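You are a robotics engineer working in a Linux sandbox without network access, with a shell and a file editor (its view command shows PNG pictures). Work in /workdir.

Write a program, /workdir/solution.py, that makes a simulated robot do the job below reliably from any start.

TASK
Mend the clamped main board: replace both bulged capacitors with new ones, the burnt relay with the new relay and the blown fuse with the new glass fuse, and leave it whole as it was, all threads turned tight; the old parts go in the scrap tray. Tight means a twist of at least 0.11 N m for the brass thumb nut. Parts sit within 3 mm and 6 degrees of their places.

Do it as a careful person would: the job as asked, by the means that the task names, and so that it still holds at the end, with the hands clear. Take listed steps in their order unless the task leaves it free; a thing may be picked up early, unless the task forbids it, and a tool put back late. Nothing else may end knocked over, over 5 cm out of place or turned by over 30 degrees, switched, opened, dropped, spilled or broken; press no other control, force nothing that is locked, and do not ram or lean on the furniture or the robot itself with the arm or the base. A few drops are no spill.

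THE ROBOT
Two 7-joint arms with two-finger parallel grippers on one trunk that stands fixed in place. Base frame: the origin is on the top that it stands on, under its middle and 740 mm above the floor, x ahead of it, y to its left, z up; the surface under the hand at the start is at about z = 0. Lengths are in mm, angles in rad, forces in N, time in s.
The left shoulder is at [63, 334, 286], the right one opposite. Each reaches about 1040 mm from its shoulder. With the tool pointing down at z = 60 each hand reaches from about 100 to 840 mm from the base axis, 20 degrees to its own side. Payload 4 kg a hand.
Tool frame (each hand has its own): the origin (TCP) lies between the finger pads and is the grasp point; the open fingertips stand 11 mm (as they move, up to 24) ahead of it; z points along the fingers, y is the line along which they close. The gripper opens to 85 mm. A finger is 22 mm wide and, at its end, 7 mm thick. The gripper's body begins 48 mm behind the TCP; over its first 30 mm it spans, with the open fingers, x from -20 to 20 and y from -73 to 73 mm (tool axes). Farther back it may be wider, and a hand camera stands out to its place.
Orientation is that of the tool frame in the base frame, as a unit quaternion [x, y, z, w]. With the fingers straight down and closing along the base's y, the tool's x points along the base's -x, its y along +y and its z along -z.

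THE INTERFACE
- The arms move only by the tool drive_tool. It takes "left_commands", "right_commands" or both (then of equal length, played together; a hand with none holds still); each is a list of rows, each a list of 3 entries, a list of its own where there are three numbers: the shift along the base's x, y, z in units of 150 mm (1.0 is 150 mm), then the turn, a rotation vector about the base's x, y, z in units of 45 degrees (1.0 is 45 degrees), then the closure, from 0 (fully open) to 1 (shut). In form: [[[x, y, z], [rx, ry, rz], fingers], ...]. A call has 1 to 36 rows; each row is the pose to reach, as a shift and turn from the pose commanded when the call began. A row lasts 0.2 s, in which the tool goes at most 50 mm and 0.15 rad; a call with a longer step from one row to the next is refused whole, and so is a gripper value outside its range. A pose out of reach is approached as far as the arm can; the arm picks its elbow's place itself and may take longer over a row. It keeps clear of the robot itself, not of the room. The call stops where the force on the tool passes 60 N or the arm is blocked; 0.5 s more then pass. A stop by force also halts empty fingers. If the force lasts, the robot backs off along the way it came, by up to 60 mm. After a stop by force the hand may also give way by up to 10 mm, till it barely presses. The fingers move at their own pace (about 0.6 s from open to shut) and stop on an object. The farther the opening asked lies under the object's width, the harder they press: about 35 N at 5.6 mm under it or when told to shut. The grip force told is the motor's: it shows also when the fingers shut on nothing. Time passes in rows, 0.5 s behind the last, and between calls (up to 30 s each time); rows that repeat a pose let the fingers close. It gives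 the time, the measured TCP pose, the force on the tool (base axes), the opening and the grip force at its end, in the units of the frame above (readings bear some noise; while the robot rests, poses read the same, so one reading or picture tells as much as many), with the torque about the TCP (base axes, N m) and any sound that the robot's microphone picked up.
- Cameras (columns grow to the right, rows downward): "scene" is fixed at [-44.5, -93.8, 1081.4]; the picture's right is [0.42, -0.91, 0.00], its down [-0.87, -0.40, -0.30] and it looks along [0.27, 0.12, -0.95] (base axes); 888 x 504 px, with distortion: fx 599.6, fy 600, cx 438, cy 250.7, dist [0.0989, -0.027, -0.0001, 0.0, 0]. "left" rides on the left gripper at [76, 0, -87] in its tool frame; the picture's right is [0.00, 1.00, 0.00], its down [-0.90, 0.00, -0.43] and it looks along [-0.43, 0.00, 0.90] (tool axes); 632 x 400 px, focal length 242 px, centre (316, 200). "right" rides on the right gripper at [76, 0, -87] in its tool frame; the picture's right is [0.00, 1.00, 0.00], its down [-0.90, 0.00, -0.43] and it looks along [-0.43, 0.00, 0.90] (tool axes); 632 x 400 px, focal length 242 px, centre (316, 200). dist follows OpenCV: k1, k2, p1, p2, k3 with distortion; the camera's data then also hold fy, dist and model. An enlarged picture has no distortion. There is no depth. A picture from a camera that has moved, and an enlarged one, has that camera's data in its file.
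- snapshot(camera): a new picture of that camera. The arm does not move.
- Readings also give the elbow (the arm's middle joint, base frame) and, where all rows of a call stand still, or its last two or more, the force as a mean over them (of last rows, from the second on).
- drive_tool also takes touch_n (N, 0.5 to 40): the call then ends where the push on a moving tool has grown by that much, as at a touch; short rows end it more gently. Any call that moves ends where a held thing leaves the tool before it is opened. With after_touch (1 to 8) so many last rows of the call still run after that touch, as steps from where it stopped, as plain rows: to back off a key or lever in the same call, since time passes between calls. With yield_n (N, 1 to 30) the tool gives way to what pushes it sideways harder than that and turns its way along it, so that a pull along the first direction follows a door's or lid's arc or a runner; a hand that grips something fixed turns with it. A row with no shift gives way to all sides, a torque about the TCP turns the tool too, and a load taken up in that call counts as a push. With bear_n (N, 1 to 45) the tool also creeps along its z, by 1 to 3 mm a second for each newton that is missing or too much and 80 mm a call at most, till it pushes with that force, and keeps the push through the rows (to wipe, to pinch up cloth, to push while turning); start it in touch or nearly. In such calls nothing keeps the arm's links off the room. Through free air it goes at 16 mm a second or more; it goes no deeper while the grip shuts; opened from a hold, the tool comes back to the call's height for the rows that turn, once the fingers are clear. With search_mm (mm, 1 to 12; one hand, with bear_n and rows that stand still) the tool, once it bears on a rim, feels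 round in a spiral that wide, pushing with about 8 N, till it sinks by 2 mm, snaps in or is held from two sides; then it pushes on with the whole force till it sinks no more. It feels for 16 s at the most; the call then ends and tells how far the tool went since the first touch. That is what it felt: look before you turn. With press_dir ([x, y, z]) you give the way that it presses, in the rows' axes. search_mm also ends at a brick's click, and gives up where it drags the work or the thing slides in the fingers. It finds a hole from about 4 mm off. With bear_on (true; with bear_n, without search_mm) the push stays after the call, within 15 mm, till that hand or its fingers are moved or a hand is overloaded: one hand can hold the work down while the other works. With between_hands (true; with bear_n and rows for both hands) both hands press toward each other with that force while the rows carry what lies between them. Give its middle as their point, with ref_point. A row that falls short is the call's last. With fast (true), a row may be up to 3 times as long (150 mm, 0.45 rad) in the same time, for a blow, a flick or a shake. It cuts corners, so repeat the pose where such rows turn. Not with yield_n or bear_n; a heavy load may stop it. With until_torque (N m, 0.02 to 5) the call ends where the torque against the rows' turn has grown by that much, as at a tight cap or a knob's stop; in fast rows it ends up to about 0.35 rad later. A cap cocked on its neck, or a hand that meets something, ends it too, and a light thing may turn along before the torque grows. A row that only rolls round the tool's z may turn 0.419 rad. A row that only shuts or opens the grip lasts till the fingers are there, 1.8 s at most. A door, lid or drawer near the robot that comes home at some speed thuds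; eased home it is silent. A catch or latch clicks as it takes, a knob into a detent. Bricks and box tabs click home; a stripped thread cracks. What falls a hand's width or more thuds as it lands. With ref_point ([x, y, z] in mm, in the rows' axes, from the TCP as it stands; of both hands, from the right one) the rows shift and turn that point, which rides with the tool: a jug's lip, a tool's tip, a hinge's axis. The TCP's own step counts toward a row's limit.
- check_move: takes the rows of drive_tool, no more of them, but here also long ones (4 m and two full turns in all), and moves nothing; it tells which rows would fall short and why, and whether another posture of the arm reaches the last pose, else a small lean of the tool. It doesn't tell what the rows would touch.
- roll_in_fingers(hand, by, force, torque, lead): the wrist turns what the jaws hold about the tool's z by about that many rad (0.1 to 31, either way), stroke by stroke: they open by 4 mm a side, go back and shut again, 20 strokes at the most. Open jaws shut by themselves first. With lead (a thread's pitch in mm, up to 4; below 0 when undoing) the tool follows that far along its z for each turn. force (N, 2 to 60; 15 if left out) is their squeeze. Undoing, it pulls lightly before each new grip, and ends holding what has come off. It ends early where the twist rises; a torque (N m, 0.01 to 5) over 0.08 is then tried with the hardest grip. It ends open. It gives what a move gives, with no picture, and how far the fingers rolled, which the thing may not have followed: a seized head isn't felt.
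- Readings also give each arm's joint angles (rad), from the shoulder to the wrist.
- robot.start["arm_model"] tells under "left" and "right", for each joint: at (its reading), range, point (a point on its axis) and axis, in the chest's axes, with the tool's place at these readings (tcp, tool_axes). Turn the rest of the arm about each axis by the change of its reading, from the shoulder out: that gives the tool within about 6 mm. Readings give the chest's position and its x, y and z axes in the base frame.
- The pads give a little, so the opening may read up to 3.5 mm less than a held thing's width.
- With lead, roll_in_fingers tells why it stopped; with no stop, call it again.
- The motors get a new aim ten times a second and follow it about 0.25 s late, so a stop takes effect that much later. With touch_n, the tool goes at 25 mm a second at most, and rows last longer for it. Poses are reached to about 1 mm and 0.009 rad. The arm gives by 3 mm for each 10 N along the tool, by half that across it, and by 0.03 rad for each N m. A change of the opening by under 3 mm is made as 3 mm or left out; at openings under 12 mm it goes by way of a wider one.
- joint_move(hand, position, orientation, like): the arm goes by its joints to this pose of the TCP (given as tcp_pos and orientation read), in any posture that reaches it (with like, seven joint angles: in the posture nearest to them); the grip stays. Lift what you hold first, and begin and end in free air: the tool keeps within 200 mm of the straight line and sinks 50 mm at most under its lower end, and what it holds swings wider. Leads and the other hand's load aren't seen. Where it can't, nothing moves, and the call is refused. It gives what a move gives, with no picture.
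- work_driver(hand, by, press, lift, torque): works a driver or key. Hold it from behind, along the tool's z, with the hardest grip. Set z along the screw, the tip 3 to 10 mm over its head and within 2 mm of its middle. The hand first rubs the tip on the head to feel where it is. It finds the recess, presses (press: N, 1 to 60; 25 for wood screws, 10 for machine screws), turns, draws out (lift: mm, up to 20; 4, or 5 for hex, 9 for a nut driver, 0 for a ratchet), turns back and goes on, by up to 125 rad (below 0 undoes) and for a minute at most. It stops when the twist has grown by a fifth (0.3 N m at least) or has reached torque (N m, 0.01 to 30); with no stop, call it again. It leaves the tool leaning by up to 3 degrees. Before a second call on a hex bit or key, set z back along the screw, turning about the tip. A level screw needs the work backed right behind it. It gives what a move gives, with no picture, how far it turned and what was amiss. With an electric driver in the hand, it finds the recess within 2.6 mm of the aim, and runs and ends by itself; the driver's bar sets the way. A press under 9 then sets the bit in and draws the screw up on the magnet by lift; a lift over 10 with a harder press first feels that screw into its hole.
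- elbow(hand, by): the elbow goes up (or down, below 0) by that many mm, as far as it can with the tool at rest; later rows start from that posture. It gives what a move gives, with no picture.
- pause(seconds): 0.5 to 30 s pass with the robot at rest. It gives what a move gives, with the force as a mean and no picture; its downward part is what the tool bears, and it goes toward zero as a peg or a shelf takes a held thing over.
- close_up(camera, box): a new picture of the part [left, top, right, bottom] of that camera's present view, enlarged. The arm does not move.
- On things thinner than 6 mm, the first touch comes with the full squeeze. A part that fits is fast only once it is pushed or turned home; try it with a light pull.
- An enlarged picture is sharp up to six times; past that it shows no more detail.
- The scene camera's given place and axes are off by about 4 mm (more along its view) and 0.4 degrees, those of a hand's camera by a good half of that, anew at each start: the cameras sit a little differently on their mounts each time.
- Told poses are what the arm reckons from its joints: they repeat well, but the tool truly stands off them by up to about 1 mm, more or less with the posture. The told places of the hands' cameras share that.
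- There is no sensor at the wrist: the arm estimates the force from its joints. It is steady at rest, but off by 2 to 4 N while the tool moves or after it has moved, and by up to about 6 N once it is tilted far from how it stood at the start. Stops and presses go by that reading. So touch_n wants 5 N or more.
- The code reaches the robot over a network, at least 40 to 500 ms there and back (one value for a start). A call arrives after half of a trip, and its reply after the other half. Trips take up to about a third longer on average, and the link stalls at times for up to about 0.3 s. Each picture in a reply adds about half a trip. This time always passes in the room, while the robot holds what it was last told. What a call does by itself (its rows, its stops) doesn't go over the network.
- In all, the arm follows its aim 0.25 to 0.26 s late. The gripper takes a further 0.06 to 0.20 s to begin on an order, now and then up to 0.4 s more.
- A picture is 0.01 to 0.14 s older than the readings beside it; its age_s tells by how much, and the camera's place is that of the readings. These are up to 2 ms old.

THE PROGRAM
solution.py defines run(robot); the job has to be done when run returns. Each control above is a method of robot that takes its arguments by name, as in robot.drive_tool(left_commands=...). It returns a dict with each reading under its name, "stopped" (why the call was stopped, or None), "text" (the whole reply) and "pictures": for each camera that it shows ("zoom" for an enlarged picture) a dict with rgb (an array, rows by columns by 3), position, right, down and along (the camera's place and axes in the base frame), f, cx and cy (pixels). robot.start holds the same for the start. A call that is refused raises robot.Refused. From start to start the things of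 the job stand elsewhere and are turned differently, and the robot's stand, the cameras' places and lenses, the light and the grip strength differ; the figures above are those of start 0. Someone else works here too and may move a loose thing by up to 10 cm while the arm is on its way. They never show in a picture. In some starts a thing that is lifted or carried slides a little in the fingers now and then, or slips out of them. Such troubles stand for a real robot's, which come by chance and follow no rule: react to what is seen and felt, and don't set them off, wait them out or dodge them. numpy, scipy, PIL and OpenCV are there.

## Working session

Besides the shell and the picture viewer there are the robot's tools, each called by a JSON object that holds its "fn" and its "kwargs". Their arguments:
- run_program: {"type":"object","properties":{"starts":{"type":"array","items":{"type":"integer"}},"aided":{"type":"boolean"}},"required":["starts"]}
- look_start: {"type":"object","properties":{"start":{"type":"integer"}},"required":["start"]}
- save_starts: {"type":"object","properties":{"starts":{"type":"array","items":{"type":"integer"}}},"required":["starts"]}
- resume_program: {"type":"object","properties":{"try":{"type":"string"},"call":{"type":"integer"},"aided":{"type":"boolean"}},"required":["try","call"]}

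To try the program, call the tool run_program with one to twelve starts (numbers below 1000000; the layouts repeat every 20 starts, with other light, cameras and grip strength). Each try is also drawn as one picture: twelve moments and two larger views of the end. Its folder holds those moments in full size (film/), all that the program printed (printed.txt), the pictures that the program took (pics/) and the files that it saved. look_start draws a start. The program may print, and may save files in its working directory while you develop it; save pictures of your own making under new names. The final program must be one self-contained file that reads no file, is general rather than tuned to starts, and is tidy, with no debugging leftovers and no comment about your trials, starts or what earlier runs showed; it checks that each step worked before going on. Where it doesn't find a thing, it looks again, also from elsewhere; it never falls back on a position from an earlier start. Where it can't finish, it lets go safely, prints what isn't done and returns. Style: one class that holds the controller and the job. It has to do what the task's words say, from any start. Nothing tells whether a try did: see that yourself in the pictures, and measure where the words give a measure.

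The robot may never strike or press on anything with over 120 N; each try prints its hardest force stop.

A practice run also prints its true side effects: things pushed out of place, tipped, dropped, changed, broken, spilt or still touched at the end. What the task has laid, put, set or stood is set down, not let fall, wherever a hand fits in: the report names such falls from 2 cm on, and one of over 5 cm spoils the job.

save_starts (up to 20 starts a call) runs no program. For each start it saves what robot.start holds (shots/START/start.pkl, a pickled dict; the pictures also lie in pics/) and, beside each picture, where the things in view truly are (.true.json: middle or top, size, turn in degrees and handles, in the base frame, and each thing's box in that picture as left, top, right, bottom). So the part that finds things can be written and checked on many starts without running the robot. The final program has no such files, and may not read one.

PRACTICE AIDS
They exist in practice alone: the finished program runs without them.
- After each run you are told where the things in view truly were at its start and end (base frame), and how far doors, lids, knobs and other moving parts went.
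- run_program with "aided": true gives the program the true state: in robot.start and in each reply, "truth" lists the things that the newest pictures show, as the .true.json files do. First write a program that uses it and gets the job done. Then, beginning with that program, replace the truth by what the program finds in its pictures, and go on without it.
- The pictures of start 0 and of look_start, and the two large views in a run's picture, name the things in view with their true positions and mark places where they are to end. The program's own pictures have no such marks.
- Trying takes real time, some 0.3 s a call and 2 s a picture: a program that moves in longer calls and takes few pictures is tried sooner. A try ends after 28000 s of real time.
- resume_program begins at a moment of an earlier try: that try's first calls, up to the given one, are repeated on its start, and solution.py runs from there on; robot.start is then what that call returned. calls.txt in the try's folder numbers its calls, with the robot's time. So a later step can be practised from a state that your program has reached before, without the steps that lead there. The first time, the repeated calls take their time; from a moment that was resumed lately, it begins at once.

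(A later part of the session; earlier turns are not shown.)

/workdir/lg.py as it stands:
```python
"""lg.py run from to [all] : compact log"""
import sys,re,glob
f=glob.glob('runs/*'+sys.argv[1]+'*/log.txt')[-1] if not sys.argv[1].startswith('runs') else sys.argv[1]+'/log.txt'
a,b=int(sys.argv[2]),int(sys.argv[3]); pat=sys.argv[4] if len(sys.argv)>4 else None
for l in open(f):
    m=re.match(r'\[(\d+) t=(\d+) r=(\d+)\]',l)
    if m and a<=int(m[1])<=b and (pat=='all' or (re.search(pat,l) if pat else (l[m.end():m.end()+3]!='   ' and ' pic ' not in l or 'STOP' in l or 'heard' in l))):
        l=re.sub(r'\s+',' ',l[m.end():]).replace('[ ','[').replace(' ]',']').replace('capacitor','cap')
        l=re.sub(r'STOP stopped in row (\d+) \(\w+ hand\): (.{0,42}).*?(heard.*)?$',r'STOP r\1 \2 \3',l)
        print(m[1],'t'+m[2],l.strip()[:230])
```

```bash
cd /workdir && cat src/p3_handling.py
```

```text
    # ---------------------------------------------------------------- grips

    @staticmethod
    def top_grips(name, frame, headings=(90, -90), depth=None):
        """Grips (cost, pose) from a standing part's top, with the fingertips so deep below it."""
        half_x, _, _, height = BODIES[kind_of(name)]
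        above = height - (depth or TOP_GRIP[kind_of(name)]) + fingertip(2 * half_x)
        return [(0.0, frame @ shift(z=above) @ turn("z", heading) @ DOWN) for heading in headings]

    def foot_grips(self, name, frame):
        """Grips that leave a part's top free for the other hand, with the camera toward the pins."""
        kind, axis = kind_of(name), frame[:3, 2]
        _, _, radius, height = BODIES[kind]
        if axis[2] < -0.9:
            return self.top_grips(name, frame @ shift(z=height) @ turn("x", 180), depth=FOOT_GRIP[kind])
        across = unit(np.cross(UP, axis))
        if not radius:
            across = max(np.vstack([frame[:3, :2].T, -frame[:3, :2].T]), key=lambda side: side @ across)
        if abs(axis[2]) > 0.5 or abs(across[2]) > 0.5:
            return []
        base = pose(carry(frame, (0, 0, FOOT_GRIP[kind] - 11)), np.c_[-axis, across, np.cross(across, axis)])
        leans = [(0, 0), (15, 0)] + [(30, 0), *product((0, 15), (14, -14))] * bool(radius)
        return [self.leaning_grip(name, frame, base, -pitch, roll) for pitch, roll in leans]

    def loose_grips(self, name, frame, skew=0):
        """All firm grips on a loose part that close square to its length, or so many degrees off that."""
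        half_x, half_y, radius, height = BODIES[kind_of(name)]
        standing = abs(frame[2, 2]) > 0.7
        length = unit(frame[:3, 0 if standing else 2] * (1, 1, 0))
        core = carry(frame, list(product(*(np.linspace(radius - half, half - radius, 5) for half in (half_x, half_y)),
                                         np.linspace(0, height, 9))))
        sides = product(range(0, 360, 30), (0, 8)) if standing and radius else product((90, -90), SLIDES)
        askew = 3 * np.abs(np.sin(np.radians([skew, 2 * skew]))).sum()
        grips = []
        for heading, slide in sides:
            across = turn("z", heading + skew)[:3, :3] @ length
            ahead, middle = np.cross(UP, across), middle_of(name, frame)
            middle += slide * ahead + (extent(name, frame, across).mean() - middle @ across) * across
            for pitch, roll in product((0, 20, -20, 40, -40, 55, -55), (0, 10, -10)):
                cost, tool = self.leaning_grip(name, frame, pose(middle, np.c_[ahead, across, -UP]), pitch, roll)
                x, _, z = carry(inverse(tool), core).T
                covered = np.mean((np.abs(x) < 11) & (z < fingertip(width_of(name, frame, across)) - 2))
                if covered > 0.2:
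                    grips.append((cost + askew + abs(slide) / 8 + 0.3 / covered, tool))
        return grips

    @staticmethod
    def leaning_grip(name, frame, base, pitch, roll):
        """A grip (cost, pose) that leans away from the base pose and goes as deep as the part's support allows."""
        width, depth = width_of(name, frame, base[:3, 1]), width_of(name, frame, base[:3, 2]) / 2
        reach = depth - min(2.2, depth / 3) - np.abs(np.sin(np.radians([roll, pitch]))) @ (width / 2 + 13, 11)
        tool = base @ turn("x", roll) @ shift(z=min(reach, 9)) @ turn("y", pitch) @ shift(z=-fingertip(width))
        return abs(pitch) / 20 + abs(roll) / 7, tool

    def fuse_grips(self, name, frame):
        """Slanted grips, so that only a corner of each finger dips between the clips; the camera is on top."""
        centre, grips = middle_of(name, frame), []
        dip = 3.5 if name in self.fitted else 2.2
        for side, pitch, roll in product((1, -1), (45, 38), (0, 7, -7, 14, -14)):
            along = side * frame[:3, 2]
            across = unit(np.cross(-UP, along))
            base = pose(centre, np.c_[along, across, np.cross(along, across)]) @ turn("x", roll)
            slope = np.tan(np.radians(pitch))
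            tool = base @ shift(x=3.7 * (slope - 1 / slope), z=dip) @ turn("y", pitch) @ shift(x=11, z=-fingertip(6))
            grips.append(((45 - pitch + abs(roll)) / 7, tool))
        return grips

    def nut_grips(self, name, frame, skew):
        """Grips on a fallen nut, best from its top and with the camera on that side, where it lets the hand tilt."""
        top = frame[:3, 2]
        return [(cost + np.degrees(np.arccos(np.clip(-tool[:3, 2] @ top, -1, 1))) / 8 + 4 * (tool[:3, 0] @ top < 0), tool)
                for cost, tool in self.loose_grips(name, frame, skew)]

    def styles_for(self, name, frame):
        """The styles of grip that suit a thing as it stands or lies. A style lists grips for a name and a pose."""
        kind, upright = kind_of(name), bool(frame[2, 2] > 0.9)
        if kind == "nut":
            loose = [partial(self.nut_grips, skew=skew) for skew in (0, 20, -20, 90)]
            return [partial(self.top_grips, headings=range(0, 360, 30))] * upright + loose
        skews = () if name in self.fitted or kind == "cover" else (0, 15, -15, 90, 75, 105)
        usual = [self.fuse_grips] if kind == "fuse" else [self.top_grips] * upright
        return usual + [partial(self.loose_grips, skew=skew) for skew in skews]

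    # ---------------------------------------------------------------- taking

    def resting_postures(self, hand, others=None):
        """The postures, up and outward, in which an arm has room to wait."""
        if np.abs(self.joints(hand)[1:6] - RESTING).max() < 0.1:
            return [self.joints(hand)]
        shape = np.vstack([self.hand_shape(self.opening(hand)), self.load_shape(hand)])
        joints = np.array([[-outward, *RESTING, np.clip(self.joints(hand)[6], -2, 2)]
                           for outward in (0.45, 0.25, 0.1, -0.05, -0.2)])
        gaps, tools = self.arm_gaps(hand, joints, shape, others)
        return joints[np.minimum(gaps, self.gaps(self.placed(shape, tools), others=others).min(axis=1)) > 4]

    def waiting_body(self, hand):
        """Balls over an arm as it will stand while the other works."""
        return self.body(hand, next(iter(self.resting_postures(hand)), None))

    def rest(self, hand):
        if not any(self.travel(hand, joints) for joints in self.resting_postures(hand, self.body(OTHER[hand]))):
            raise RuntimeError(f"the {hand} arm has no free way up")

    def work_with(self, hand):
        self.rest(OTHER[hand])

    def free_hands(self):
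        return [hand for hand in (RIGHT, LEFT) if not self.held[hand]]

    def holder(self, name):
        return next((hand for hand in OTHER if self.held[hand] and self.held[hand][0] == name), None)

    @staticmethod
    def from_above(grips):
        return [(cost, [raised(tool, HOVER), tool]) for cost, tool in grips]

    def ways_in(self, name, grips):
        """Options to come to grips from above, or, on a loose part, also along slanting fingers."""
        return self.from_above(grips) + [(cost + 1, [tool @ shift(z=-HOVER), tool]) for cost, tool in grips
                                         if tool[2, 2] > -0.97 and name not in self.fitted]

    def may_brush(self, name):
        """The obstacles that are no obstacles to fingers round this thing."""
        return [name, *{"fuse": ["clips", "spare clips"], "nut": ["studs"]}.get(kind_of(name), []) * (name in self.fitted)]

    def effort(self, hand, options, width, skip):
        """The cost of the best option, once the other hand is out of the way; infinite if none is in reach."""
        found = self.postures(hand, options, width, skip, self.waiting_body(OTHER[hand]), batches=4)
        return next((cost for _, _, cost in found), np.inf)

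    def best_grip(self, name, frame, hands, styles):
        """The hand, style and opening that serve best to take a thing in this pose, or None; earlier hands go first."""
        least, best = np.inf, None
        for style in styles:
            grips = style(name, frame)
            for margin, hand in product((9, 6) if kind_of(name) == "fuse" else (12, 6), hands):
                extra = 1.5 * (margin == 6) + 2.5 * hands.index(hand)
                worthy = [(cost + extra, tool) for cost, tool in grips if cost + extra < least - 2]
                if worthy:
                    opening = np.ptp(extent(name, frame, unit(worthy[0][1][:3, 1] * (1, 1, 0)))) + margin
                    cost = self.effort(hand, self.ways_in(name, worthy), opening, self.may_brush(name))
                    if cost < least:
                        least, best = cost, (hand, style, opening)
        return best

    def pick_up(self, name, hands, styles=None):
        """Takes a thing with one of the hands; returns that hand, or None if no grip is in reach."""
        if name in self.astray:
            self.search(name)
        frame = self.things[name]
        best = self.best_grip(name, frame, hands, styles or self.styles_for(name, frame))
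        if best:
            try:
                self.take(name, *best)
            except NoWay:
                return self.pick_up(name, [hand for hand in hands if hand != best[0]], styles)
        return best and best[0]

    def get_hold_of(self, name, hands=(RIGHT, LEFT)):
        """Gets a thing into one of the hands and returns that hand. The other may first have to lay it within reach."""
        helpers = [hand for hand in OTHER if hand not in hands]
        for _ in range(3):
            hand = self.holder(name) or self.pick_up(name, hands) or self.pick_up(name, helpers)
            if hand in hands:
                return hand
            if not hand:
                break
            self.lay_in_the_open(hand, hands)
        self.astray |= {name} - self.fitted
        raise RuntimeError(f"no hand can get at the {name}")

    def reach_for(self, name, hand, style, opening):
        """Brings the open fingers round a thing, looking again on the way; returns the way back."""
        skip = self.may_brush(name)
        self.work_with(hand)
        self.set_fingers(hand, opening)
        for _ in range(3):
            planned = self.approach(hand, self.ways_in(name, style(name, self.things[name])), skip=skip)
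            self.glance(hand, name)
            options = [(cost + self.apart(poses[1], planned[1]) / 4, poses)
                       for cost, poses in self.ways_in(name, style(name, self.things[name]))
                       if max(map(self.apart, poses, planned)) < 8]
            for index in self.rank(hand, options, None, skip, None, -0.5)[0][:1]:
                hover, tool = options[index][1]
                back = hover[:3, 3] - tool[:3, 3]
                self.glide(hand, hover)
                self.glide(hand, shift(*back * 0.45) @ tool)
                self.drive(hand, tool, pace=5, touch_n=12)
                if not self.now["stopped"]:
                    return back
                self.drive(hand, hover, pace=10)
        self.astray |= {name} - self.fitted
        raise RuntimeError(f"the {hand} hand could not get round the {name}")

    @staticmethod
    def pinched(name, grip):
        """A part's pose in the tool's frame, once the fingers have squared and centred it."""
        grip = squared(name, grip, ACROSS)
        return shift(y=-extent(name, grip, ACROSS).mean()) @ grip

    def close_on(self, hand, name, frame):
        """Shuts the fingers and takes the part on, if they stop at its width."""
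        before, grip = self.opening(hand), self.pinched(name, inverse(self.tool(hand)) @ frame)
        self.set_fingers(hand, 0)
        if not width_of(name, grip, ACROSS) - 4.5 < self.opening(hand) < np.ptp(extent(name, grip, ACROSS)) + 2:
            closed_to = self.opening(hand)
            self.set_fingers(hand, before)
            self.astray |= {name} - self.fitted - {self.held[OTHER[hand]] and self.held[OTHER[hand]][0]}
            raise RuntimeError(f"the {hand} hand closed to {closed_to} mm on the {name}")
        self.things.pop(name, None)
        self.held[hand], self.grip_width[hand] = (name, grip), self.opening(hand)

    def take(self, name, hand, style, opening):
        """Picks a thing up, or pulls it out, and measures how it sits in the fingers."""
        back = self.reach_for(name, hand, style, opening)
        self.close_on(hand, name, self.things[name])
        self.fitted.discard(name)
        self.move_by(hand, *COVER_LIFT * unit(back), pace=3.5)
        if name != "cover":
            self.glide(hand, shift(*back - COVER_LIFT * unit(back)) @ self.aim[hand])
            self.measure_hold(hand)

    # ---------------------------------------------------------------- putting

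    def put(self, hand, places):
        """Sets the held thing down at the best of the places (cost, pose) and draws the hand back."""
        name, grip = self.held[hand]
        opening = self.grip_width[hand] + 12
        options = self.from_above([(cost, frame @ inverse(grip)) for cost, frame in places])
        self.work_with(hand)
        planned = self.approach(hand, options, opening)[1]
        self.measure_hold(hand)
        slid = lowest(name, planned @ grip) - lowest(name, planned @ self.held[hand][1])
        tool = shift(z=max(slid, -0.5)) @ planned
        self.glide(hand, raised(tool, 16))
        self.drive(hand, tool, pace=4, touch_n=8)
        self.release(hand, opening)

    def release(self, hand, opening, seat=None):
        name = self.let_go(hand)
        if seat is not None:
            self.things[name] = seat
        self.set_fingers(hand, opening)
        self.glide(hand, raised(self.tool(hand), HOVER))

    def clear_places(self, name, resting, near, headings):
        """Places (cost, pose) on the open bench for a thing that rests as in the given pose, the best first."""
        centre = middle_of(name, resting)
        level = shift(-centre[0], -centre[1], 0.6 - lowest(name, resting)) @ resting
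        spots = carry(self.board, [(x, y, 0) for x in range(-160, 400, 30) for y in range(-570, 330, 30)])
        ways = list(product(spots[(spots[:, 0] > 130) & (spots[:, 0] < 600)], headings))
        frames = np.array([shift(*spot) @ turn("z", heading) @ level for spot, heading in ways])
        balls = self.placed(self.part_shape(name), frames)
        columns = np.vstack([self.body(hand)[:2] for hand in OTHER])
        room = self.gaps(balls + [0, 0, 0, 20], ["bench", name], columns).min(axis=1)
        costs = np.array([norm(spot[:2] - near[:2]) / 150 + abs(heading) / 180 for spot, heading in ways])
        costs += np.maximum(0, 35 - room) / 20
        for other, frame in self.things.items():
            if other != name and frame[2, 3] < 30:
                costs += np.maximum(0, 110 - norm(balls[:, :, :2] - frame[:2, 3]).min(axis=1)) / 25
        return [(costs[i], frames[i]) for i in np.argsort(costs) if room[i] > 3]

    def leeway(self, hand, tool):
        """How far a hand that holds something may sink from this pose before its fingertips come near the bench."""
        return carry(tool, [(x, 0, fingertip(self.grip_width[hand])) for x in (-11, 11)])[:, 2].min() - 2.2

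    def put_aside(self, hand, resting):
        """Sets the held thing on a clear spot of the bench, any way round, resting as in the given pose."""
        name, grip = self.held[hand]
        places = self.clear_places(name, resting, self.tool(hand)[:3, 3], (0, 45, -45, 90, -90, 180))[:200]
        self.put(hand, [(cost, shift(z=max(0, -self.leeway(hand, frame @ inverse(grip)))) @ frame)
                        for cost, frame in places])

    def layings(self, hand, spots, fault):
        """Places (cost, pose) for the held part on the spots (cost, point), at each slant of the hand; the best first."""
        name, grip = self.held[hand]
        places = []
        for heading, slant, roll in product(range(0, 360, 45), range(0, 61, 10), (0, 180)):
            tool = turn("z", heading) @ turn("y", slant) @ turn("z", roll) @ DOWN
            floor = min(lowest(name, tool @ grip) - 0.8, self.leeway(hand, tool))
            frame = shift(*-middle_of(name, tool @ grip)[:2], -floor) @ tool @ grip
            flaw = fault(frame)
            places += [(cost + flaw, shift(*spot) @ frame) for cost, spot in spots]
        return sorted(places, key=lambda place: place[0])

    def clear_spots(self, hand, takers=OTHER, choice=slice(60)):
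        """Spots (cost, point) on the open bench for the part that a hand holds, in easy reach of one of the takers."""
        places = self.clear_places(self.held[hand][0], np.eye(4), self.tool(hand)[:3, 3], [0])
        points = np.array([frame[:3, 3] for _, frame in places]) * (1, 1, 0)
        reaches = np.array([norm(points[:, :2] - self.arms[taker]["points"][1, :2]) for taker in takers])
        costs = np.array([cost for cost, _ in places]) + (np.abs(reaches - 440).min(axis=0) / 100) ** 2
        costs += self.random.exponential(0.4, len(costs))
        return [(costs[index], points[index]) for index in np.argsort(costs)[choice]]

    def lay_on(self, hand, spots):
        """Lays the held part as flat as may be on one of the spots (cost, point)."""
        name = self.held[hand][0]
        self.put(hand, self.layings(hand, spots, lambda frame: middle_of(name, frame)[2] / 4))

    def scrap(self, name):
        """Pulls a worn part out and lays it in the tray."""
        if name in self.astray:
            self.search(name)
            if self.in_tray(middle_of(name, self.things[name])):
                return
        hand = self.get_hold_of(name, (LEFT, RIGHT))
        try:
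            self.lay_on(hand, self.tray_spots(hand))
        except NoWay:
            self.lay_in_the_open(hand, [OTHER[hand]])
            raise

    # ---------------------------------------------------------------- turning a part upright

    def fetch(self, name, seat):
        """Gets a new part, held by its top, into a hand that can bring it to its seat; returns that hand."""
        def serves(hand, tool):
            options = self.from_above([(0.0, tool)])
            return self.effort(hand, options, 2 * BODIES[kind_of(name)][0] + 10, ["board", name]) < np.inf

        headings = {hand: [heading for heading in (90, -90) if serves(hand, self.top_grips(name, seat, [heading])[0][1])]
                    for hand in OTHER}
        givers = [hand for hand in (RIGHT, LEFT) if headings[OTHER[hand]]]
        for _ in range(5):
            hand = self.holder(name)
            if hand and self.held[hand][1][2, 2] < -0.95 and serves(hand, seat @ inverse(self.held[hand][1])):
                return hand
            if hand:
                self.lay_in_the_open(hand, givers, [self.foot_grips])
            giver = self.pick_up(name, givers, [self.foot_grips])
            if giver:
                self.hand_over(giver, headings[OTHER[giver]])
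            else:
                self.get_hold_of(name)
        raise RuntimeError(f"no hand gets the {name} by its top")

    def lay_in_the_open(self, hand, takers, styles=None):
        """Lays the held part flat where one of the takers can grip it in one of the styles."""
        name, grip = self.held[hand]
        places = self.layings(hand, self.clear_spots(hand, takers),
                              lambda frame: middle_of(name, frame)[2] / 2 + 8 * abs(frame[2, 2]))
        options = self.from_above([(cost, frame @ inverse(grip)) for cost, frame in places[:1500]])
        good = []
        for index in self.rank(hand, options, self.grip_width[hand] + 12, (), self.waiting_body(OTHER[hand]), 2)[0][:150]:
            flat = squared(name, places[index][1], UP)
            flat = shift(z=-lowest(name, flat)) @ flat
            grips = [min((styles or self.styles_for(name, flat))[0](name, flat), key=lambda each: each[0], default=None)]
            if grips[0] and any(self.effort(taker, self.from_above(grips), 40, [name]) < 7 for taker in takers):
                good.append(places[index])
            if len(good) == 12:
                break
        self.put(hand, good or places)
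        self.astray.add(name)

    def hand_over(self, giver, headings):
        """One hand holds a part out by its foot, and the other takes it by its top."""
        name, taker = self.held[giver][0], OTHER[giver]
        kind = kind_of(name)
        opening = 2 * BODIES[kind][0] + 12
        self.set_fingers(taker, opening)
        self.meet(giver, opening, headings)
        self.measure_hold(giver)
        frame = self.tool(giver) @ self.held[giver][1]
        for _ in range(2):
            frame = self.sight_in_hand(taker, frame, name)
            tool = min((tool for _, tool in self.top_grips(name, frame)),
                       key=lambda tool: self.apart(tool, self.tool(taker)))
            self.glide(taker, tool @ shift(z=-TOP_GRIP[kind] - 12))
        self.drive(taker, tool, pace=4, touch_n=12)
        if self.now["stopped"]:
            raise RuntimeError(f"the {taker} hand could not get round the {name}")
        self.close_on(taker, name, frame)
        self.held[giver] = None
        self.set_fingers(giver, opening)
        self.glide(giver, self.tool(giver) @ shift(z=-HOVER))
        self.measure_hold(taker)

    def meetings(self, giver, opening, headings):
        """Yields the cost and both arms' postures of places where one hand can take the other's part; low ones first."""
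        (name, grip), taker = self.held[giver], OTHER[giver]
        slant, here = np.degrees(np.arccos(grip[2, 2])), self.tool(giver)[:3, 3]
        spots = [(cost, *frame[:2, 3], z) for cost, frame in self.clear_places(name, np.eye(4), here, [0])[:80]
                 for z in (75, 110, 150, 200)]
        spots += [(3.0, *carry(self.board, (x, y, z))) for x, y, z in product((0, 60), (-200, -100, 0), (170, 230))] * 3
        givings, takings = [], []
        for _ in range(4000):
            cost, x, y, z = spots[self.random.integers(len(spots))]
            lean = self.random.uniform(-20, 20) - (180 - slant) / 2
            tool = turn("z", self.random.uniform(0, 360)) @ turn("x", self.random.normal(0, 12)) @ turn("y", lean) @ DOWN
            tool = shift(*((x, y, z) - middle_of(name, tool @ grip))) @ tool
            top = self.top_grips(name, tool @ grip, [self.random.choice(headings)])[0][1]
            givings.append((cost + z / 40 + self.random.exponential(1), [tool, tool @ shift(z=-HOVER)]))
            takings.append((0.0, [top @ shift(z=-HOVER), top]))
        usable, tried = self.rank(taker, takings, opening, (), self.body(giver)[:5], 3)[0], set()
        for index, giving, cost in self.postures(giver, [givings[i] for i in usable], opening, slack=10, batches=30):
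            if index not in tried:
                tried.add(index)
                body = self.body(giver, giving)
                found = self.postures(taker, [takings[usable[index]]], opening, (), body[body[:, 3] > 12], 3)
                yield from ((cost + 2 * more, giving, taking) for _, taking, more in islice(found, 1))

    def meet(self, giver, opening, headings):
        for _, giving, taking in sorted(islice(self.meetings(giver, opening, headings), 12), key=lambda each: each[0])[:5]:
            if self.travel(giver, giving) and self.travel(OTHER[giver], taking):
                return
        raise RuntimeError(f"the hands find no place to pass the {self.held[giver][0]}")
```

```bash
cd /workdir && for s in 464 470 467; do echo == $s; grep -n -i "trouble" runs/*025_start$s*/log.txt runs/*025_start$s*/printed.txt | cut -c1-250; done
```

```text
== 464
runs/025_start464/log.txt:336:[292 t=738 r=1020] TROUBLE RuntimeError('the right hand closed to 0.0 mm on the second new capacitor') fit/plug_in/fetch/get_hold_of/pick_up/take/close_on
runs/025_start464/log.txt:451:[385 t=956 r=1313] TROUBLE RuntimeError('the new relay slipped out of the right hand') fit/plug_in/fetch/hand_over/meet/travel/<genexpr>/swing/check_hold
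== 470
runs/025_start470/log.txt:365:[315 t=684 r=986] TROUBLE RuntimeError('the right hand closed to 0.0 mm on the second new capacitor') fit/plug_in/fetch/pick_up/take/close_on
runs/025_start470/log.txt:760:[652 t=1300 r=1816] TROUBLE RuntimeError('the new fuse does not go into its clips') fit/clip_in
== 467
runs/025_start467/log.txt:524:[444 t=932 r=1334] TROUBLE RuntimeError('the right hand could not get round the cover') put_cover_on/lift_cover/get_hold_of/pick_up/take/reach_for
```

```bash
cd /workdir && python3 lg.py 025_start464 276 300 all; echo; python3 lg.py 025_start470 300 322 all; echo;  python3 lg.py 025_start467 420 455 all
```

```text
276 t709 pic v065_tray_spots_second_bulged_cap
276 t709 tray [370.15 280.14 0.01] 0.67
277 t713 d l 8 convey/approach [422.5 280.1 102.6] F [-0.3 -1.1 0.] Tz 0.11 op 22.0
278 t713 pic v066_measure_hold_second_bulged_cap
278 t713 hold second bulged cap mid [1.34 0.68 22.36] d [0. 0. 0.] [0. 0. 0.] 0.15
279 t715 d l 2 put/lay_on [421.9 280.5 63.6] F [0. -0.4 0.4] Tz 0.03 op 22.0
280 t717 d l 4 put/lay_on [422.2 280.7 47.6] F [-0.7 -0.6 0.8] Tz 0.02 op 22.0
281 t718 d l 1 set_fingers/release [421.9 280.7 47.7] F [-0.8 -0.5 0.2] Tz 0.03 op 34.5
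282 t720 d l 3 release/put [422.1 280.7 102.7] F [0. -1.4 -0.6] Tz -0.14 op 34.5
282 t720 STEP fit second new cap second bulged cap
283 t723 j l 0 rest/work_with [421.5 279.6 193.2] F [-0.4 -0.7 0.3] Tz 0.0 op 34.5
284 t725 j l 0 rest/work_with [380.6 483.5 369.8] F [-0.2 -0.7 -0.2] Tz 0.07 op 34.5
285 t726 d r 1 set_fingers/reach_for [380.6 -483.2 370.5] F [1.9 -1.8 0.4] Tz 0.09 op 32.5
286 t730 j r 0 approach/reach_for [221.6 -297.2 86.5] F [-0.1 -2.3 -0.8] Tz -0.26 op 32.5
287 t730 pic v067_glance_second_new_cap
287 t730 glance second new cap [0.13 -0.74 0.02] [1.6 2.59 -0.04] 0.48
288 t732 d r 1 reach_for/take [221.9 -299. 86.4] F [-0.3 -1.9 -0.8] Tz -0.22 op 32.5
289 t733 d r 2 reach_for/take [217.2 -296.2 56.] F [-0.5 0.8 1.3] Tz -0.09 op 32.5
290 t735 d r 5 reach_for/take [213.2 -293.9 31.3] F [0.2 0. 2.] Tz -0.16 op 32.5
291 t737 d r 1 set_fingers/close_on [213.3 -293.9 31.5] F [0.3 0. 2.] Tz -0.16 op 0.0
292 t738 d r 1 set_fingers/close_on [213.2 -293.9 31.4] F [0.3 -0.1 2.] Tz -0.18 op 32.8
292 t738 TROUBLE RuntimeError('the right hand closed to 0.0 mm on the second new cap') fit/plug_in/fetch/get_hold_of/pick_up/take/close_on
293 t740 d r 6 back_off/back_off [213.2 -293.7 87.1] F [-0.9 1.2 -0.5] Tz -0.13 op 32.8
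294 t740 pic v068_search_second_new_cap
295 t740 pic v069_search_second_new_cap
296 t740 pic v070_search_second_new_cap
297 t750 j r 0 approach/view_from [297. -366.9 114.8] F [-1. -0.6 -1.] Tz 0.01 op 32.8
298 t750 pic v071_sightings_second_new_cap
299 t761 j r 0 approach/view_from [266.2 -351.9 121.4] F [0.7 -1.5 -0.3] Tz -0.16 op 32.8
300 t761 pic v072_sightings_second_new_cap
300 t761 best second new cap 2 [261.09 -346.26 15.42] 0.55
300 t761 FOUND second new cap [257.4 -344.48 11.01] z [0.45 0.89 0.] x [0.63 -0.32 -0.71]

300 t662 pic v070_measure_hold_second_bulged_cap
300 t662 hold second bulged cap mid [-1.53 -0.01 25.4] d [0. 0. 0.] [0. 0. 0.] 0.15
301 t664 d l 2 put/lay_on [403.6 279.3 64.4] F [2.7 -0.7 -0.5] Tz 0.1 op 22.0
302 t665 d l 5 put/lay_on [403.7 279.2 48.7] F [1. -0.2 -0.6] Tz 0.12 op 22.0
303 t666 d l 1 set_fingers/release [403.7 279.2 48.8] F [1. -0.2 -0.4] Tz 0.11 op 34.4
304 t668 d l 3 release/put [403.6 279.1 104.1] F [1.8 -0.8 -1.1] Tz -0.01 op 34.4
304 t668 STEP fit second new cap second bulged cap
305 t669 j l 0 rest/work_with [403.7 279.6 194.] F [1. -1.4 0.] Tz -0.02 op 34.4
306 t672 j l 0 rest/work_with [381.2 484.3 370.4] F [0.6 -0.6 0.4] Tz -0.04 op 34.4
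307 t673 d r 1 set_fingers/reach_for [405.1 -416.2 369.7] F [-0.1 0.1 -2.] Tz -0.05 op 34.0
308 t675 j r 0 approach/reach_for [361. -175. 204.9] F [-1.9 -0.4 -2.3] Tz 0.12 op 34.0
309 t678 j r 0 approach/reach_for [126.7 -80.3 82.4] F [-1.4 2.2 -1.5] Tz 0.02 op 34.0
310 t678 pic v071_glance_second_new_cap
310 t678 glance second new cap [0.31 -0.36 0.02] [-0.58 -2.83 0.47] 0.57
311 t679 d r 1 reach_for/take [127.8 -81.1 82.6] F [-1.4 2.1 -1.1] Tz 0.04 op 34.0
312 t680 d r 2 reach_for/take [127.1 -80.9 52.4] F [-0.6 -0.3 -0.1] Tz 0.05 op 34.0
313 t682 d r 5 reach_for/take [127.4 -80.6 28.] F [-1.2 -0.1 -1.] Tz 0.17 op 34.0
314 t683 d r 1 set_fingers/close_on [127.3 -80.6 28.] F [-1.2 -0.2 -0.9] Tz 0.17 op 0.0
315 t684 d r 1 set_fingers/close_on [127.3 -80.6 28.] F [-1.1 -0.2 -0.9] Tz 0.16 op 34.0
315 t684 TROUBLE RuntimeError('the right hand closed to 0.0 mm on the second new cap') fit/plug_in/fetch/pick_up/take/close_on
316 t686 d r 6 back_off/back_off [127.2 -81. 82.4] F [-0.5 0.8 -1.5] Tz -0.05 op 34.0
317 t686 pic v072_search_second_new_cap
318 t686 pic v073_search_second_new_cap
319 t686 pic v074_search_second_new_cap
320 t691 j r 0 approach/view_from [112.3 -44. 163.3] F [-0.5 -0.4 -0.2] Tz -0.09 op 34.0
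321 t691 pic v075_sightings_second_new_cap
322 t695 j r 0 approach/view_from [111.9 1. 164.5] F [-0.7 -0.6 -0.7] Tz -0.06 op 34.0

420 t896 j l 0 approach/clip_in [238.5 170.8 121.8] F [0.4 1.4 -0.9] Tz -0.41 op 6.5
421 t896 pic v093_measure_hold_new_fuse
421 t896 hold new fuse mid [-8.33 0.11 20.93] d [-0.07 -0.07 -0.21] [0.12 0.19 -0.02] 0.56
422 t897 d l 1 clip_in/fit [240.3 171.9 121.5] F [-0.3 1. 0.4] Tz -0.4 op 6.5
423 t898 d l 2 press_home/clip_in [240.1 171.3 76.6] F [-0.9 0.2 0.9] Tz -0.46 op 6.5
424 t901 d l 9 press_home/clip_in [240.2 170.8 70.5] F [-1.6 -0.3 4.4] Tz -0.32 op 6.5
425 t902 d l 1 press_home/clip_in [240.2 170.9 70.5] F [-1.1 -0.3 1.6] Tz -0.32 op 6.5
426 t908 d l 30 press_home/clip_in [240.1 171. 70.1] F [-1.2 -0.6 6.4] Tz -0.3 op 6.5
427 t910 d l 7 press_home/clip_in [240.1 170.9 67.3] F [-1. 0.3 8.] Tz -0.45 op 6.5 heard: snap
428 t912 d l 9 press_home/clip_in [240.2 170.7 66.7] F [-3.2 -0.3 18.7] Tz -0.39 op 6.5
429 t913 d l 1 press_home/clip_in [240.1 170.9 67.] F [0.8 -1.7 1.9] Tz -0.32 op 6.5
430 t914 d l 1 set_fingers/release [240.1 170.9 66.9] F [-0.4 0.1 1.] Tz -0.29 op 14.8
431 t915 d l 3 release/clip_in [237.8 170.8 122.8] F [0.1 0.3 -1.9] Tz -0.39 op 14.8
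431 t915 STEP put_cover_on
432 t919 j l 0 rest/work_with [380.9 484.3 370.3] F [0.8 -2.1 -0.8] Tz 0.01 op 14.8
433 t920 d r 1 set_fingers/reach_for [414.8 -310.9 369.8] F [-1.1 1.7 -1.5] Tz -0.01 op 64.0
434 t923 j r 0 approach/reach_for [495.8 -245.2 133.1] F [-0.5 0.5 -0.5] Tz 0.06 op 64.0
435 t924 j r 0 approach/reach_for [404. -298.6 104.2] F [-0.7 -0.2 -0.7] Tz 0.08 op 64.0
436 t924 pic v094_glance_put_cover_on
436 t924 glance cover [-0.48 0.45 -1.7] [0.02 0.8 0.02] 0.56
437 t925 d r 1 reach_for/take [403.8 -297.4 102.5] F [-1.4 0.3 -0.5] Tz 0.09 op 64.0
438 t926 d r 2 reach_for/take [404.5 -297.9 72.] F [-1.2 -0.5 1.8] Tz -0.1 op 64.0
439 t928 d r 5 reach_for/take [404.4 -297.5 63.7] F [-0.6 -0.6 3.8] Tz 0.08 op 64.4 STOP r4 the force on the tool changed by as much a
440 t929 d r 4 reach_for/take [404.6 -298.1 102.2] F [0.1 0.3 -0.6] Tz -0.06 op 64.0
441 t930 j r 0 approach/reach_for [404.1 -297.6 102.] F [0. -0.6 -0.5] Tz -0.06 op 64.0
442 t930 pic v095_glance_put_cover_on
442 t930 glance cover [44.14 43.29 -0.76] [0.49 0.8 0.12] 0.56
443 t932 j r 0 approach/reach_for [449. -254.4 101.2] F [-1.5 -1.3 0.2] Tz -0.04 op 64.0
444 t932 pic v096_glance_put_cover_on
444 t932 glance cover [34.25 0.08 0.65] [-0.5 -0.8 -0.19] 0.56
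444 t932 TROUBLE RuntimeError('the right hand could not get round the cover') put_cover_on/lift_cover/get_hold_of/pick_up/take/reach_for
445 t934 d r 6 back_off/back_off [449.1 -255.3 157.3] F [-0.8 -0.8 -1.5] Tz -0.01 op 64.0
446 t934 pic v097_search_put_cover_on
447 t934 pic v098_search_put_cover_on
448 t934 pic v099_search_put_cover_on
449 t939 j r 0 approach/view_from [473.5 -229.6 154.5] F [-0.5 -1.4 -1.3] Tz 0.01 op 64.0
450 t939 pic v100_stray_cover_put_cover_on
450 t939 FOUND cover [482.84 -254.55 23.38] z [0. 0. 1.] x [0.01 -1. 0.]
451 t940 d r 1 set_fingers/reach_for [473.5 -229.6 154.4] F [-0.4 -0.9 -1.1] Tz -0.02 op 64.0
452 t944 j r 0 approach/reach_for [482.5 -254.3 102.4] F [-0.3 -0.4 1.2] Tz 0.09 op 64.0
453 t944 pic v101_glance_put_cover_on
453 t944 glance cover [0. -0.01 -0.11] [0.11 0.08 -0.05] 0.56
454 t945 d r 1 reach_for/take [483.2 -254.8 102.8] F [0.2 0.3 1.] Tz 0.06 op 64.0
455 t946 d r 2 reach_for/take [483.3 -255. 71.6] F [-1.2 0.1 -0.3] Tz 0.05 op 64.0
```

```bash
cd /workdir && cat src/p2x_finding.py
```

```text
    # ---------------------------------------------------------------- finding things

    def view_from(self, hand, target, distance, headings=range(0, 360, 45), slants=(14, 30, 0), skip=()):
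        """Moves a hand's camera to a clear sight of a point, preferring the earlier slants; tells whether it could."""
        sight, eye = turn("y", -14)[:3, 2], self.mount[hand][:3, 3]
        ways = list(product(headings, enumerate(slants), (distance, 0.8 * distance, 1.25 * distance)))
        tools = np.array([shift(*target) @ turn("z", heading) @ turn("y", 14 - slant) @ DOWN
                          @ shift(*-(eye + far * sight)) for heading, (_, slant), far in ways])
        lines = np.linspace(carry(tools, [eye])[:, 0], target, 40, axis=1)
        spread = np.broadcast_to(np.linspace(14, 4, 40)[:, None], lines.shape[:2] + (1,))
        room = self.gaps(np.concatenate([lines, spread], axis=2), skip, self.body(OTHER[hand]))
        room = np.where(norm(lines - target) > 22, room, FAR).min(axis=1)
        options = [(0.7 * rank + (far != distance) + max(0, 4 - gap) / 3, [tool])
                   for (_, (rank, _), far), tool, gap in zip(ways, tools, room) if gap > -2]
        try:
            self.approach(hand, options, slack=8)
        except NoWay:
            return False
        return True

    def standing_out(self, view, name):
        """How far, from 0 to 1, each pixel has a thing's colour or, if it has none, differs from what is round it."""
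        if has_colour(name):
            return self.coloured(view["tones"], kind_of(name))
        shrink = min(1, view["pose"][2, 3] / view["focal"][0] / 2.4)
        small = cv2.resize(view["rgb"], None, fx=shrink, fy=shrink, interpolation=cv2.INTER_AREA)
        ground = cv2.resize(cv2.medianBlur(small, 25), view["rgb"].shape[1::-1])
        change = self.tones_of(view["rgb"]) - self.tones_of(ground)
        return np.clip(-change[..., 2] / 1.1 if name in REPLACEMENTS else norm(change) / 0.4, 0, 1)

    def blobs(self, view, name):
        """The rays toward patches that look like a thing, and the solid angles that these fill."""
        mask = (blur(self.standing_out(view, name), 1) > 0.45).astype(np.uint8)
        size = 1 + 2 * int(view["focal"][0] / 150)
        _, _, stats, centres = cv2.connectedComponentsWithStats(
            cv2.morphologyEx(mask, cv2.MORPH_CLOSE, np.ones((size, size))))
        large = np.flatnonzero(stats[1:, cv2.CC_STAT_AREA] >= 10) + 1
        rays = self.rays(view, centres[large])
        return rays, stats[large, cv2.CC_STAT_AREA] / view["focal"].prod() * (rays @ view["pose"][:3, 2]) ** 3

    def lookalikes(self, name):
        """The middle and the size of each other thing that might be taken for this one and lies at a known place."""
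        def alike(other):
            if has_colour(name):
                return has_colour(other) and abs(COLOURS[kind_of(other)][0] - COLOURS[kind_of(name)][0]) < 25
            return BODIES[kind_of(other)][0] < 20

        return [(middle_of(other, frame), max(BODIES[kind_of(other)][0], BODIES[kind_of(other)][3] / 2))
                for other, frame in self.things.items() if other != name and other not in self.astray and alike(other)]

    def in_tray(self, point):
        return "tray" in self.things and (np.abs(carry(inverse(self.things["tray"]), point)) < (72, 57, 30)).all()

    def spots_of(self, view, name):
        """Where the view shows patches of a thing's look and size, at places where such a thing may lie."""
        kind, eye = kind_of(name), view["pose"][:3, 3]
        half_x, half_y, _, height = BODIES[kind]
        area, rise = 2 * half_x * max(height, 2 * half_y), min(half_y, height / 2)
        unlikely = ("headroom", "leaflet", "trunk", "next bench", "walls", "tall parts", "studs")
        likely = [each for each in (*self.solids, *self.things) if each not in unlikely]
        spots = []
        for ray, filled in zip(*self.blobs(view, name)):
            line = np.c_[eye + np.outer(np.arange(40, 1500, 3), ray), np.full(487, rise)]
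            steps = np.flatnonzero(self.gaps(line, [*unlikely, name]) < 0)
            if len(steps) and self.gaps(line[:steps[0] + 1] * [1, 1, 1, 0], likely).min() > -12:
                spot = line[steps[0], :3]
                x, y, _ = carry(inverse(self.board), spot)
                known = any(norm(np.cross(ray, middle - eye)) < size + 2 and norm(middle - spot) < 2 * size + rise
                            for middle, size in self.lookalikes(name))
                known |= kind == "capacitor" and name not in REPLACEMENTS and self.in_tray(spot)
                if 0.25 < filled * norm(spot - eye) ** 2 / area < 2.2 and x > -350 and y < 400 and not known:
                    spots.append(spot)
        return spots

    def sightings(self, hand, name, spot):
        """Looks at a spot from ever new sides; yields the views in which a thing shows well, and where these put it."""
        half_x, _, _, height = BODIES[kind_of(name)]
        around = (max(half_x, height / 2) + 22) * np.vstack([np.eye(3), -np.eye(3)])
        slants, guess, seen = (14, 30) if half_x > 30 else (32, 20, 8), spot, []
        for heading in (0, 120, 240, 60, 180, 300):
            if not self.view_from(hand, spot, 190 + half_x, heading + np.array([0, 20, -20]), slants, [name]):
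                continue
            view = self.enlarge(hand, spot + around)
            (rays, filled), eye = self.blobs(view, name), view["pose"][:3, 3]
            if len(rays):
                best = np.argmax(filled / (1 + (norm(np.cross(rays, spot - eye)) / half_x) ** 4))
                seen.append((filled[best] * norm(spot - eye) ** 2, np.eye(3) - np.outer(rays[best], rays[best]), view))
            clear = [each for each in seen if each[0] > 0.55 * max(area for area, _, _ in seen)]
            spot = np.linalg.solve(np.eye(3) / 100 + sum(across for _, across, _ in clear),
                                   guess / 100 + sum(across @ view["pose"][:3, 3] for _, across, view in clear))
            yield [view for _, _, view in clear], spot

    def examine(self, name, spot):
        """Looks at a spot from several sides; the pose of the thing if that is what lies there, else None."""
        large = BODIES[kind_of(name)][0] > 30
        wanted, least = (1, 0.4) if large else (2 + (kind_of(name) == "relay"), SEEN)
        views, found, tried = [], [], 0
        for hand in self.free_hands():
            if not views:
                self.work_with(hand)
                for views, spot in self.sightings(hand, name, spot):
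                    if not views:
                        return None
                    if len(views) >= wanted and views[-1] is not tried:
                        found.append(self.best_pose(views[-3:], name, spot))
                        tried = views[-1]
                        if not 0.7 * least < found[-1][1] < 0.4 or len(found) > 2:
                            break
        if not views:
            return None
        frame, share = max(found or [self.best_pose(views, name, spot)], key=lambda each: each[1])
        known = any(norm(middle_of(name, frame) - middle) < 0.7 * size for middle, size in self.lookalikes(name))
        buried = self.gaps(np.r_[middle_of(name, frame), 0][None], self.things)[0] < -2
        return frame if share > least and not known and not buried else None

    def search(self, name):
        """Finds a thing: first in what the cameras show as they stand, then from places round where it last was."""
        self.astray.add(name)
        last = middle_of(name, self.things[name]) if name in self.things else carry(self.board, (0, -200, 0))
        stations = carry(self.board, [(x, y, 20) for x in (-110, 110) for y in (-400, -220, -40, 140, 290)])
        stations = [None, last * [1, 1, 0] + [0, 0, 30], *sorted(stations, key=lambda station: norm(station - last))]
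        marks = [] if has_colour(name) or name == "cover" else self.first_views
        marks = [spot for view in marks for spot in self.spots_of(view, name) if norm((spot - last)[:2]) > 30]
        seen = []
        for station in stations:
            hands = self.free_hands()
            if station is None:
                cameras = [*hands, "scene"]
            else:
                cameras = next(([hand] for hand in hands if self.work_with(hand) or self.view_from(hand, station, 280)), [])
            for view in [self.look(camera) for camera in cameras]:
                if name == "cover":
                    frames = (self.stray_cover(view),)
                else:
                    spots = sorted(self.spots_of(view, name), key=lambda spot: norm(spot - last))
                    spots = [spot for spot in spots if all(norm(spot - other) > 20 for other in seen)
                             and all(norm(spot - mark) > 9 for mark in marks)][:5]
                    seen += spots
                    frames = (self.examine(name, spot) for spot in spots)
                for frame in frames:
                    if frame is not None:
                        self.things[name] = frame
                        return self.astray.remove(name)
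        raise RuntimeError(f"the {name} is nowhere to be seen")

    def cover_in(self, view, guess, least):
        """The cover's pose from its dots, or None if fewer than so many show."""
        dots = self.read_dots(view, guess)
        if dots is None or len(dots[0]) < least:
            return None
        top = guess @ shift(z=BODIES["cover"][3])
        points, spread = dots[0] - (0, 0, BODIES["cover"][3]), np.array([20, 20, 20, 0.1, 0.1, 0.3])
        six = least_squares(lambda six: np.r_[(self.project(view, carry(top @ twist(six), points)) - dots[1]).ravel(),
                                              six / spread / 10], np.zeros(6), x_scale=spread).x
        return top @ twist(six) @ shift(z=-BODIES["cover"][3])

    def stray_cover(self, view):
        """Takes a close look at the cover if a view shows it near its last place; its pose if all rows of dots show."""
        last = self.things["cover"]
        for height in (0, 30):
            rough = self.cover_in(view, shift(*last[:2, 3], height) @ turn("z", heading_of(last)), 30)
            if rough is not None:
                self.work_with(RIGHT)
                self.view_from(RIGHT, carry(rough, (0, 0, 48)), 200, heading_of(rough) + np.array([0, 180, 20, 200]))
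                close = self.enlarge(RIGHT, corners_of("cover", rough, 15))
                dots = self.read_dots(close, rough)
                if dots and (np.ptp(dots[0][:, :2], axis=0) > DOT_PITCH * (4.5, 19.5)).all():
                    return self.cover_in(close, rough, 70)
        return None

    def glance(self, hand, name):
        """Checks on a thing from where the hand stands and corrects its pose.

        A thing that doesn't show has to be looked for, unless that has just found it here and the view is merely poor.
        """
        frame = self.things[name]
        if name in self.fitted and name in self.seats:
            self.things[name] = self.bias[hand] @ self.seats[name]
            return
        view, seen = self.enlarge(hand, corners_of(name, frame, 8)), None
        if view and name == "cover":
            seen = self.cover_in(view, frame, 60)
        elif view:
            spread = (1.5, 1.5, 0.2, 0.3, 0.3, 1) if name in self.fitted else (3, 3, 0.3, 0.7, 0.7, 6)
            seen, share = self.locate([view], name, [frame], shift(*middle_of(name, frame)), spread, True)
            seen = seen if share > SEEN else None
        if seen is not None:
            self.things[name] = seen
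        elif norm(middle_of(name, frame) - self.missed.get(name, np.inf)) > 5:
            self.missed[name] = middle_of(name, frame)
            self.astray.add(name)
            raise RuntimeError(f"the {name} is no longer where it was")

    def measure_hold(self, hand):
        """Measures how a part sits between the fingers, as against the pose that the hand is told to hold."""
        name, grip = self.held[hand]
        tool, across = self.tool(hand), self.tool(hand)[:3, 1]
        frame = tool @ grip
        view = self.enlarge(hand, corners_of(name, frame, 6), 1)
        if name == "cover":
            frame = self.cover_in(view, frame, 40)
        elif kind_of(name) == "fuse":
            frame = self.along_fuse(view, tool @ self.pinched(name, grip))[0]
        else:
            frame = tool @ self.pinched(name, grip)
            along = frame[:3, 2] if abs(grip[1, 2]) < 0.7 else frame[:3, 0]
            axes = np.c_[np.cross(across, along), across, along]
            pad = rings(11, 4, 0, -15, fingertip(self.opening(hand)))
            view["masks"] = [carry(tool @ shift(y=side * (self.opening(hand) / 2 + 2.5)), pad) for side in (1, -1)]
            spread = (2.5, 1.2, 2.5, 0.7, 6, 4 if kind_of(name) == "capacitor" else 0.7)
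            for _ in range(3):
                before = middle_of(name, frame)
                frame, share = self.locate([view], name, [frame], pose(before, axes), spread, True)
                if norm(middle_of(name, frame) - before) < 2.5:
                    break
            if kind_of(name) == "capacitor" and name not in REPLACEMENTS and (
                    unit(view["pose"][:3, 3] - carry(frame, DISC[1] * UP)) @ frame[:3, 2] > 0.55):
                frame = self.by_disc(view, frame)
            frame = frame if share > GLIMPSED else None
        if frame is not None:
            self.held[hand] = name, inverse(self.aim[hand]) @ frame

    def sight_in_hand(self, looker, frame, name):
        """The pose of a part that the other hand holds out, from about that frame."""
        view = self.enlarge(looker, corners_of(name, frame, 8))
        if view:
            frame, share = self.locate([view], name, [frame], shift(*middle_of(name, frame)), (3, 3, 3, 4, 4, 4), True)
            if share > SEEN:
                return frame
        raise RuntimeError(f"the {looker} camera does not make out the {name}")

    def find_holes(self, hand, kind, seat, step=0.1):
        """A socket's frame as the hand's camera sees it."""
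        view = self.enlarge(hand, carry(seat, rings(16, 12, 0, 0)))
        offsets = np.arange(-60, 61) * step
        size = tuple(int(side / step) // 2 * 2 + 1 for side in HOLES[kind][::-1])
        scores = 0
        for x, y in PINS[kind]:
            tones = sample(view["tones"], self.project(view, carry(seat, lattice(x + offsets, y + offsets))))
            bright = np.ascontiguousarray(tones[..., 2] + tones[..., 0])
            scores += cv2.blur(bright, (size[0] + 10, size[1] + 10)) - cv2.blur(bright, size)
        scores = scores[35:-35, 35:-35]
        row, column = np.unravel_index(scores.argmax(), scores.shape)
        return seat @ shift(offsets[35 + row], offsets[35 + column]) if scores.max() > 0.05 * len(PINS[kind]) else seat

    def find_bulged(self):
        """Names the two capacitors whose tops are most stained as the bulged ones."""
        names = [name for name in self.seats if kind_of(name) == "capacitor"]
        tops = np.array([carry(self.seats[name], lattice(range(-5, 6), range(-5, 6), 41)) for name in names])
        self.work_with(RIGHT)
        for heading in range(0, 360, 90):
            if self.view_from(RIGHT, tops.mean(axis=(0, 1, 2)), 200, (heading, heading + 30, heading - 30)):
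                view = self.enlarge(RIGHT, tops.reshape(-1, 3), 1.5)
                tones = np.array([sample(view["tones"], self.project(view, top)).mean(axis=(0, 1)) for top in tops])
                stain = tones[:, 0] - tones[:, 1]
                if np.median(stain) - stain.min() > 0.25:
                    self.first_views += [self.look(RIGHT), self.look("scene")]
                    del names[stain.argmin()]
                    for name, bulged in zip(names, REPLACEMENTS):
                        self.seats[bulged], self.things[bulged] = self.seats.pop(name), self.things.pop(name)
                        self.fitted ^= {name, bulged}
                    return
        raise RuntimeError("no two capacitors look bulged")

    def shows_stripe(self, name):
        """Tells whether a plugged capacitor has its stripe on the side where its frame has it."""
        frame = self.things[name]
        headings = heading_of(frame) + np.array([0, 25, -25, 50, -50])
        for hand in sorted(OTHER, key=self.height):
            self.work_with(hand)
            if self.view_from(hand, middle_of(name, frame), 170, headings, (42, 30), [name]):
                view = self.enlarge(hand, corners_of(name, frame, 8))
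                seen = self.locate([view], name, [frame], shift(*middle_of(name, frame)), (1, 1, 0.5, 0.5, 0.5, 5))[0]
                return seen[:3, 0] @ frame[:3, 0] > 0
        raise RuntimeError(f"no camera gets a sight of the {name}")

    def tray_spots(self, hand):
        """Brings a hand over the tray and checks on that; returns spots (crowding, point) on its floor."""
        self.work_with(hand)
        for _ in range(3):
            tray = self.things["tray"]
            if not self.view_from(hand, middle_of("tray", tray), 230, slants=(14, 26), skip=self.things):
                break
            view = self.enlarge(hand, corners_of("tray", tray, 10))
            tray, share = self.locate([view], "tray", [tray], shift(*middle_of("tray", tray)), (6, 6, 0.02, 0.02, 0.02, 4))
            floor = carry(tray, lattice(np.arange(-72, 73, 3), np.arange(-57, 58, 3), 10))
            free = sample(self.coloured(view["tones"], "tray"), self.project(view, floor)) > 0.4
            if share > SEEN and free.mean() > 0.5:
                self.things["tray"] = tray
                room = 3 * cv2.distanceTransform(np.pad(free, 1).astype(np.uint8), cv2.DIST_L2, 3)[1:-1, 1:-1]
                return [(max(0, 32 - room[row, column]) / 4, floor[row, column] - (0, 0, 6))
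                        for row in range(10, 39, 7) for column in (10, 19, 28)]
            self.search("tray")
        raise NoWay(f"the {hand} hand does not get to the tray")
```

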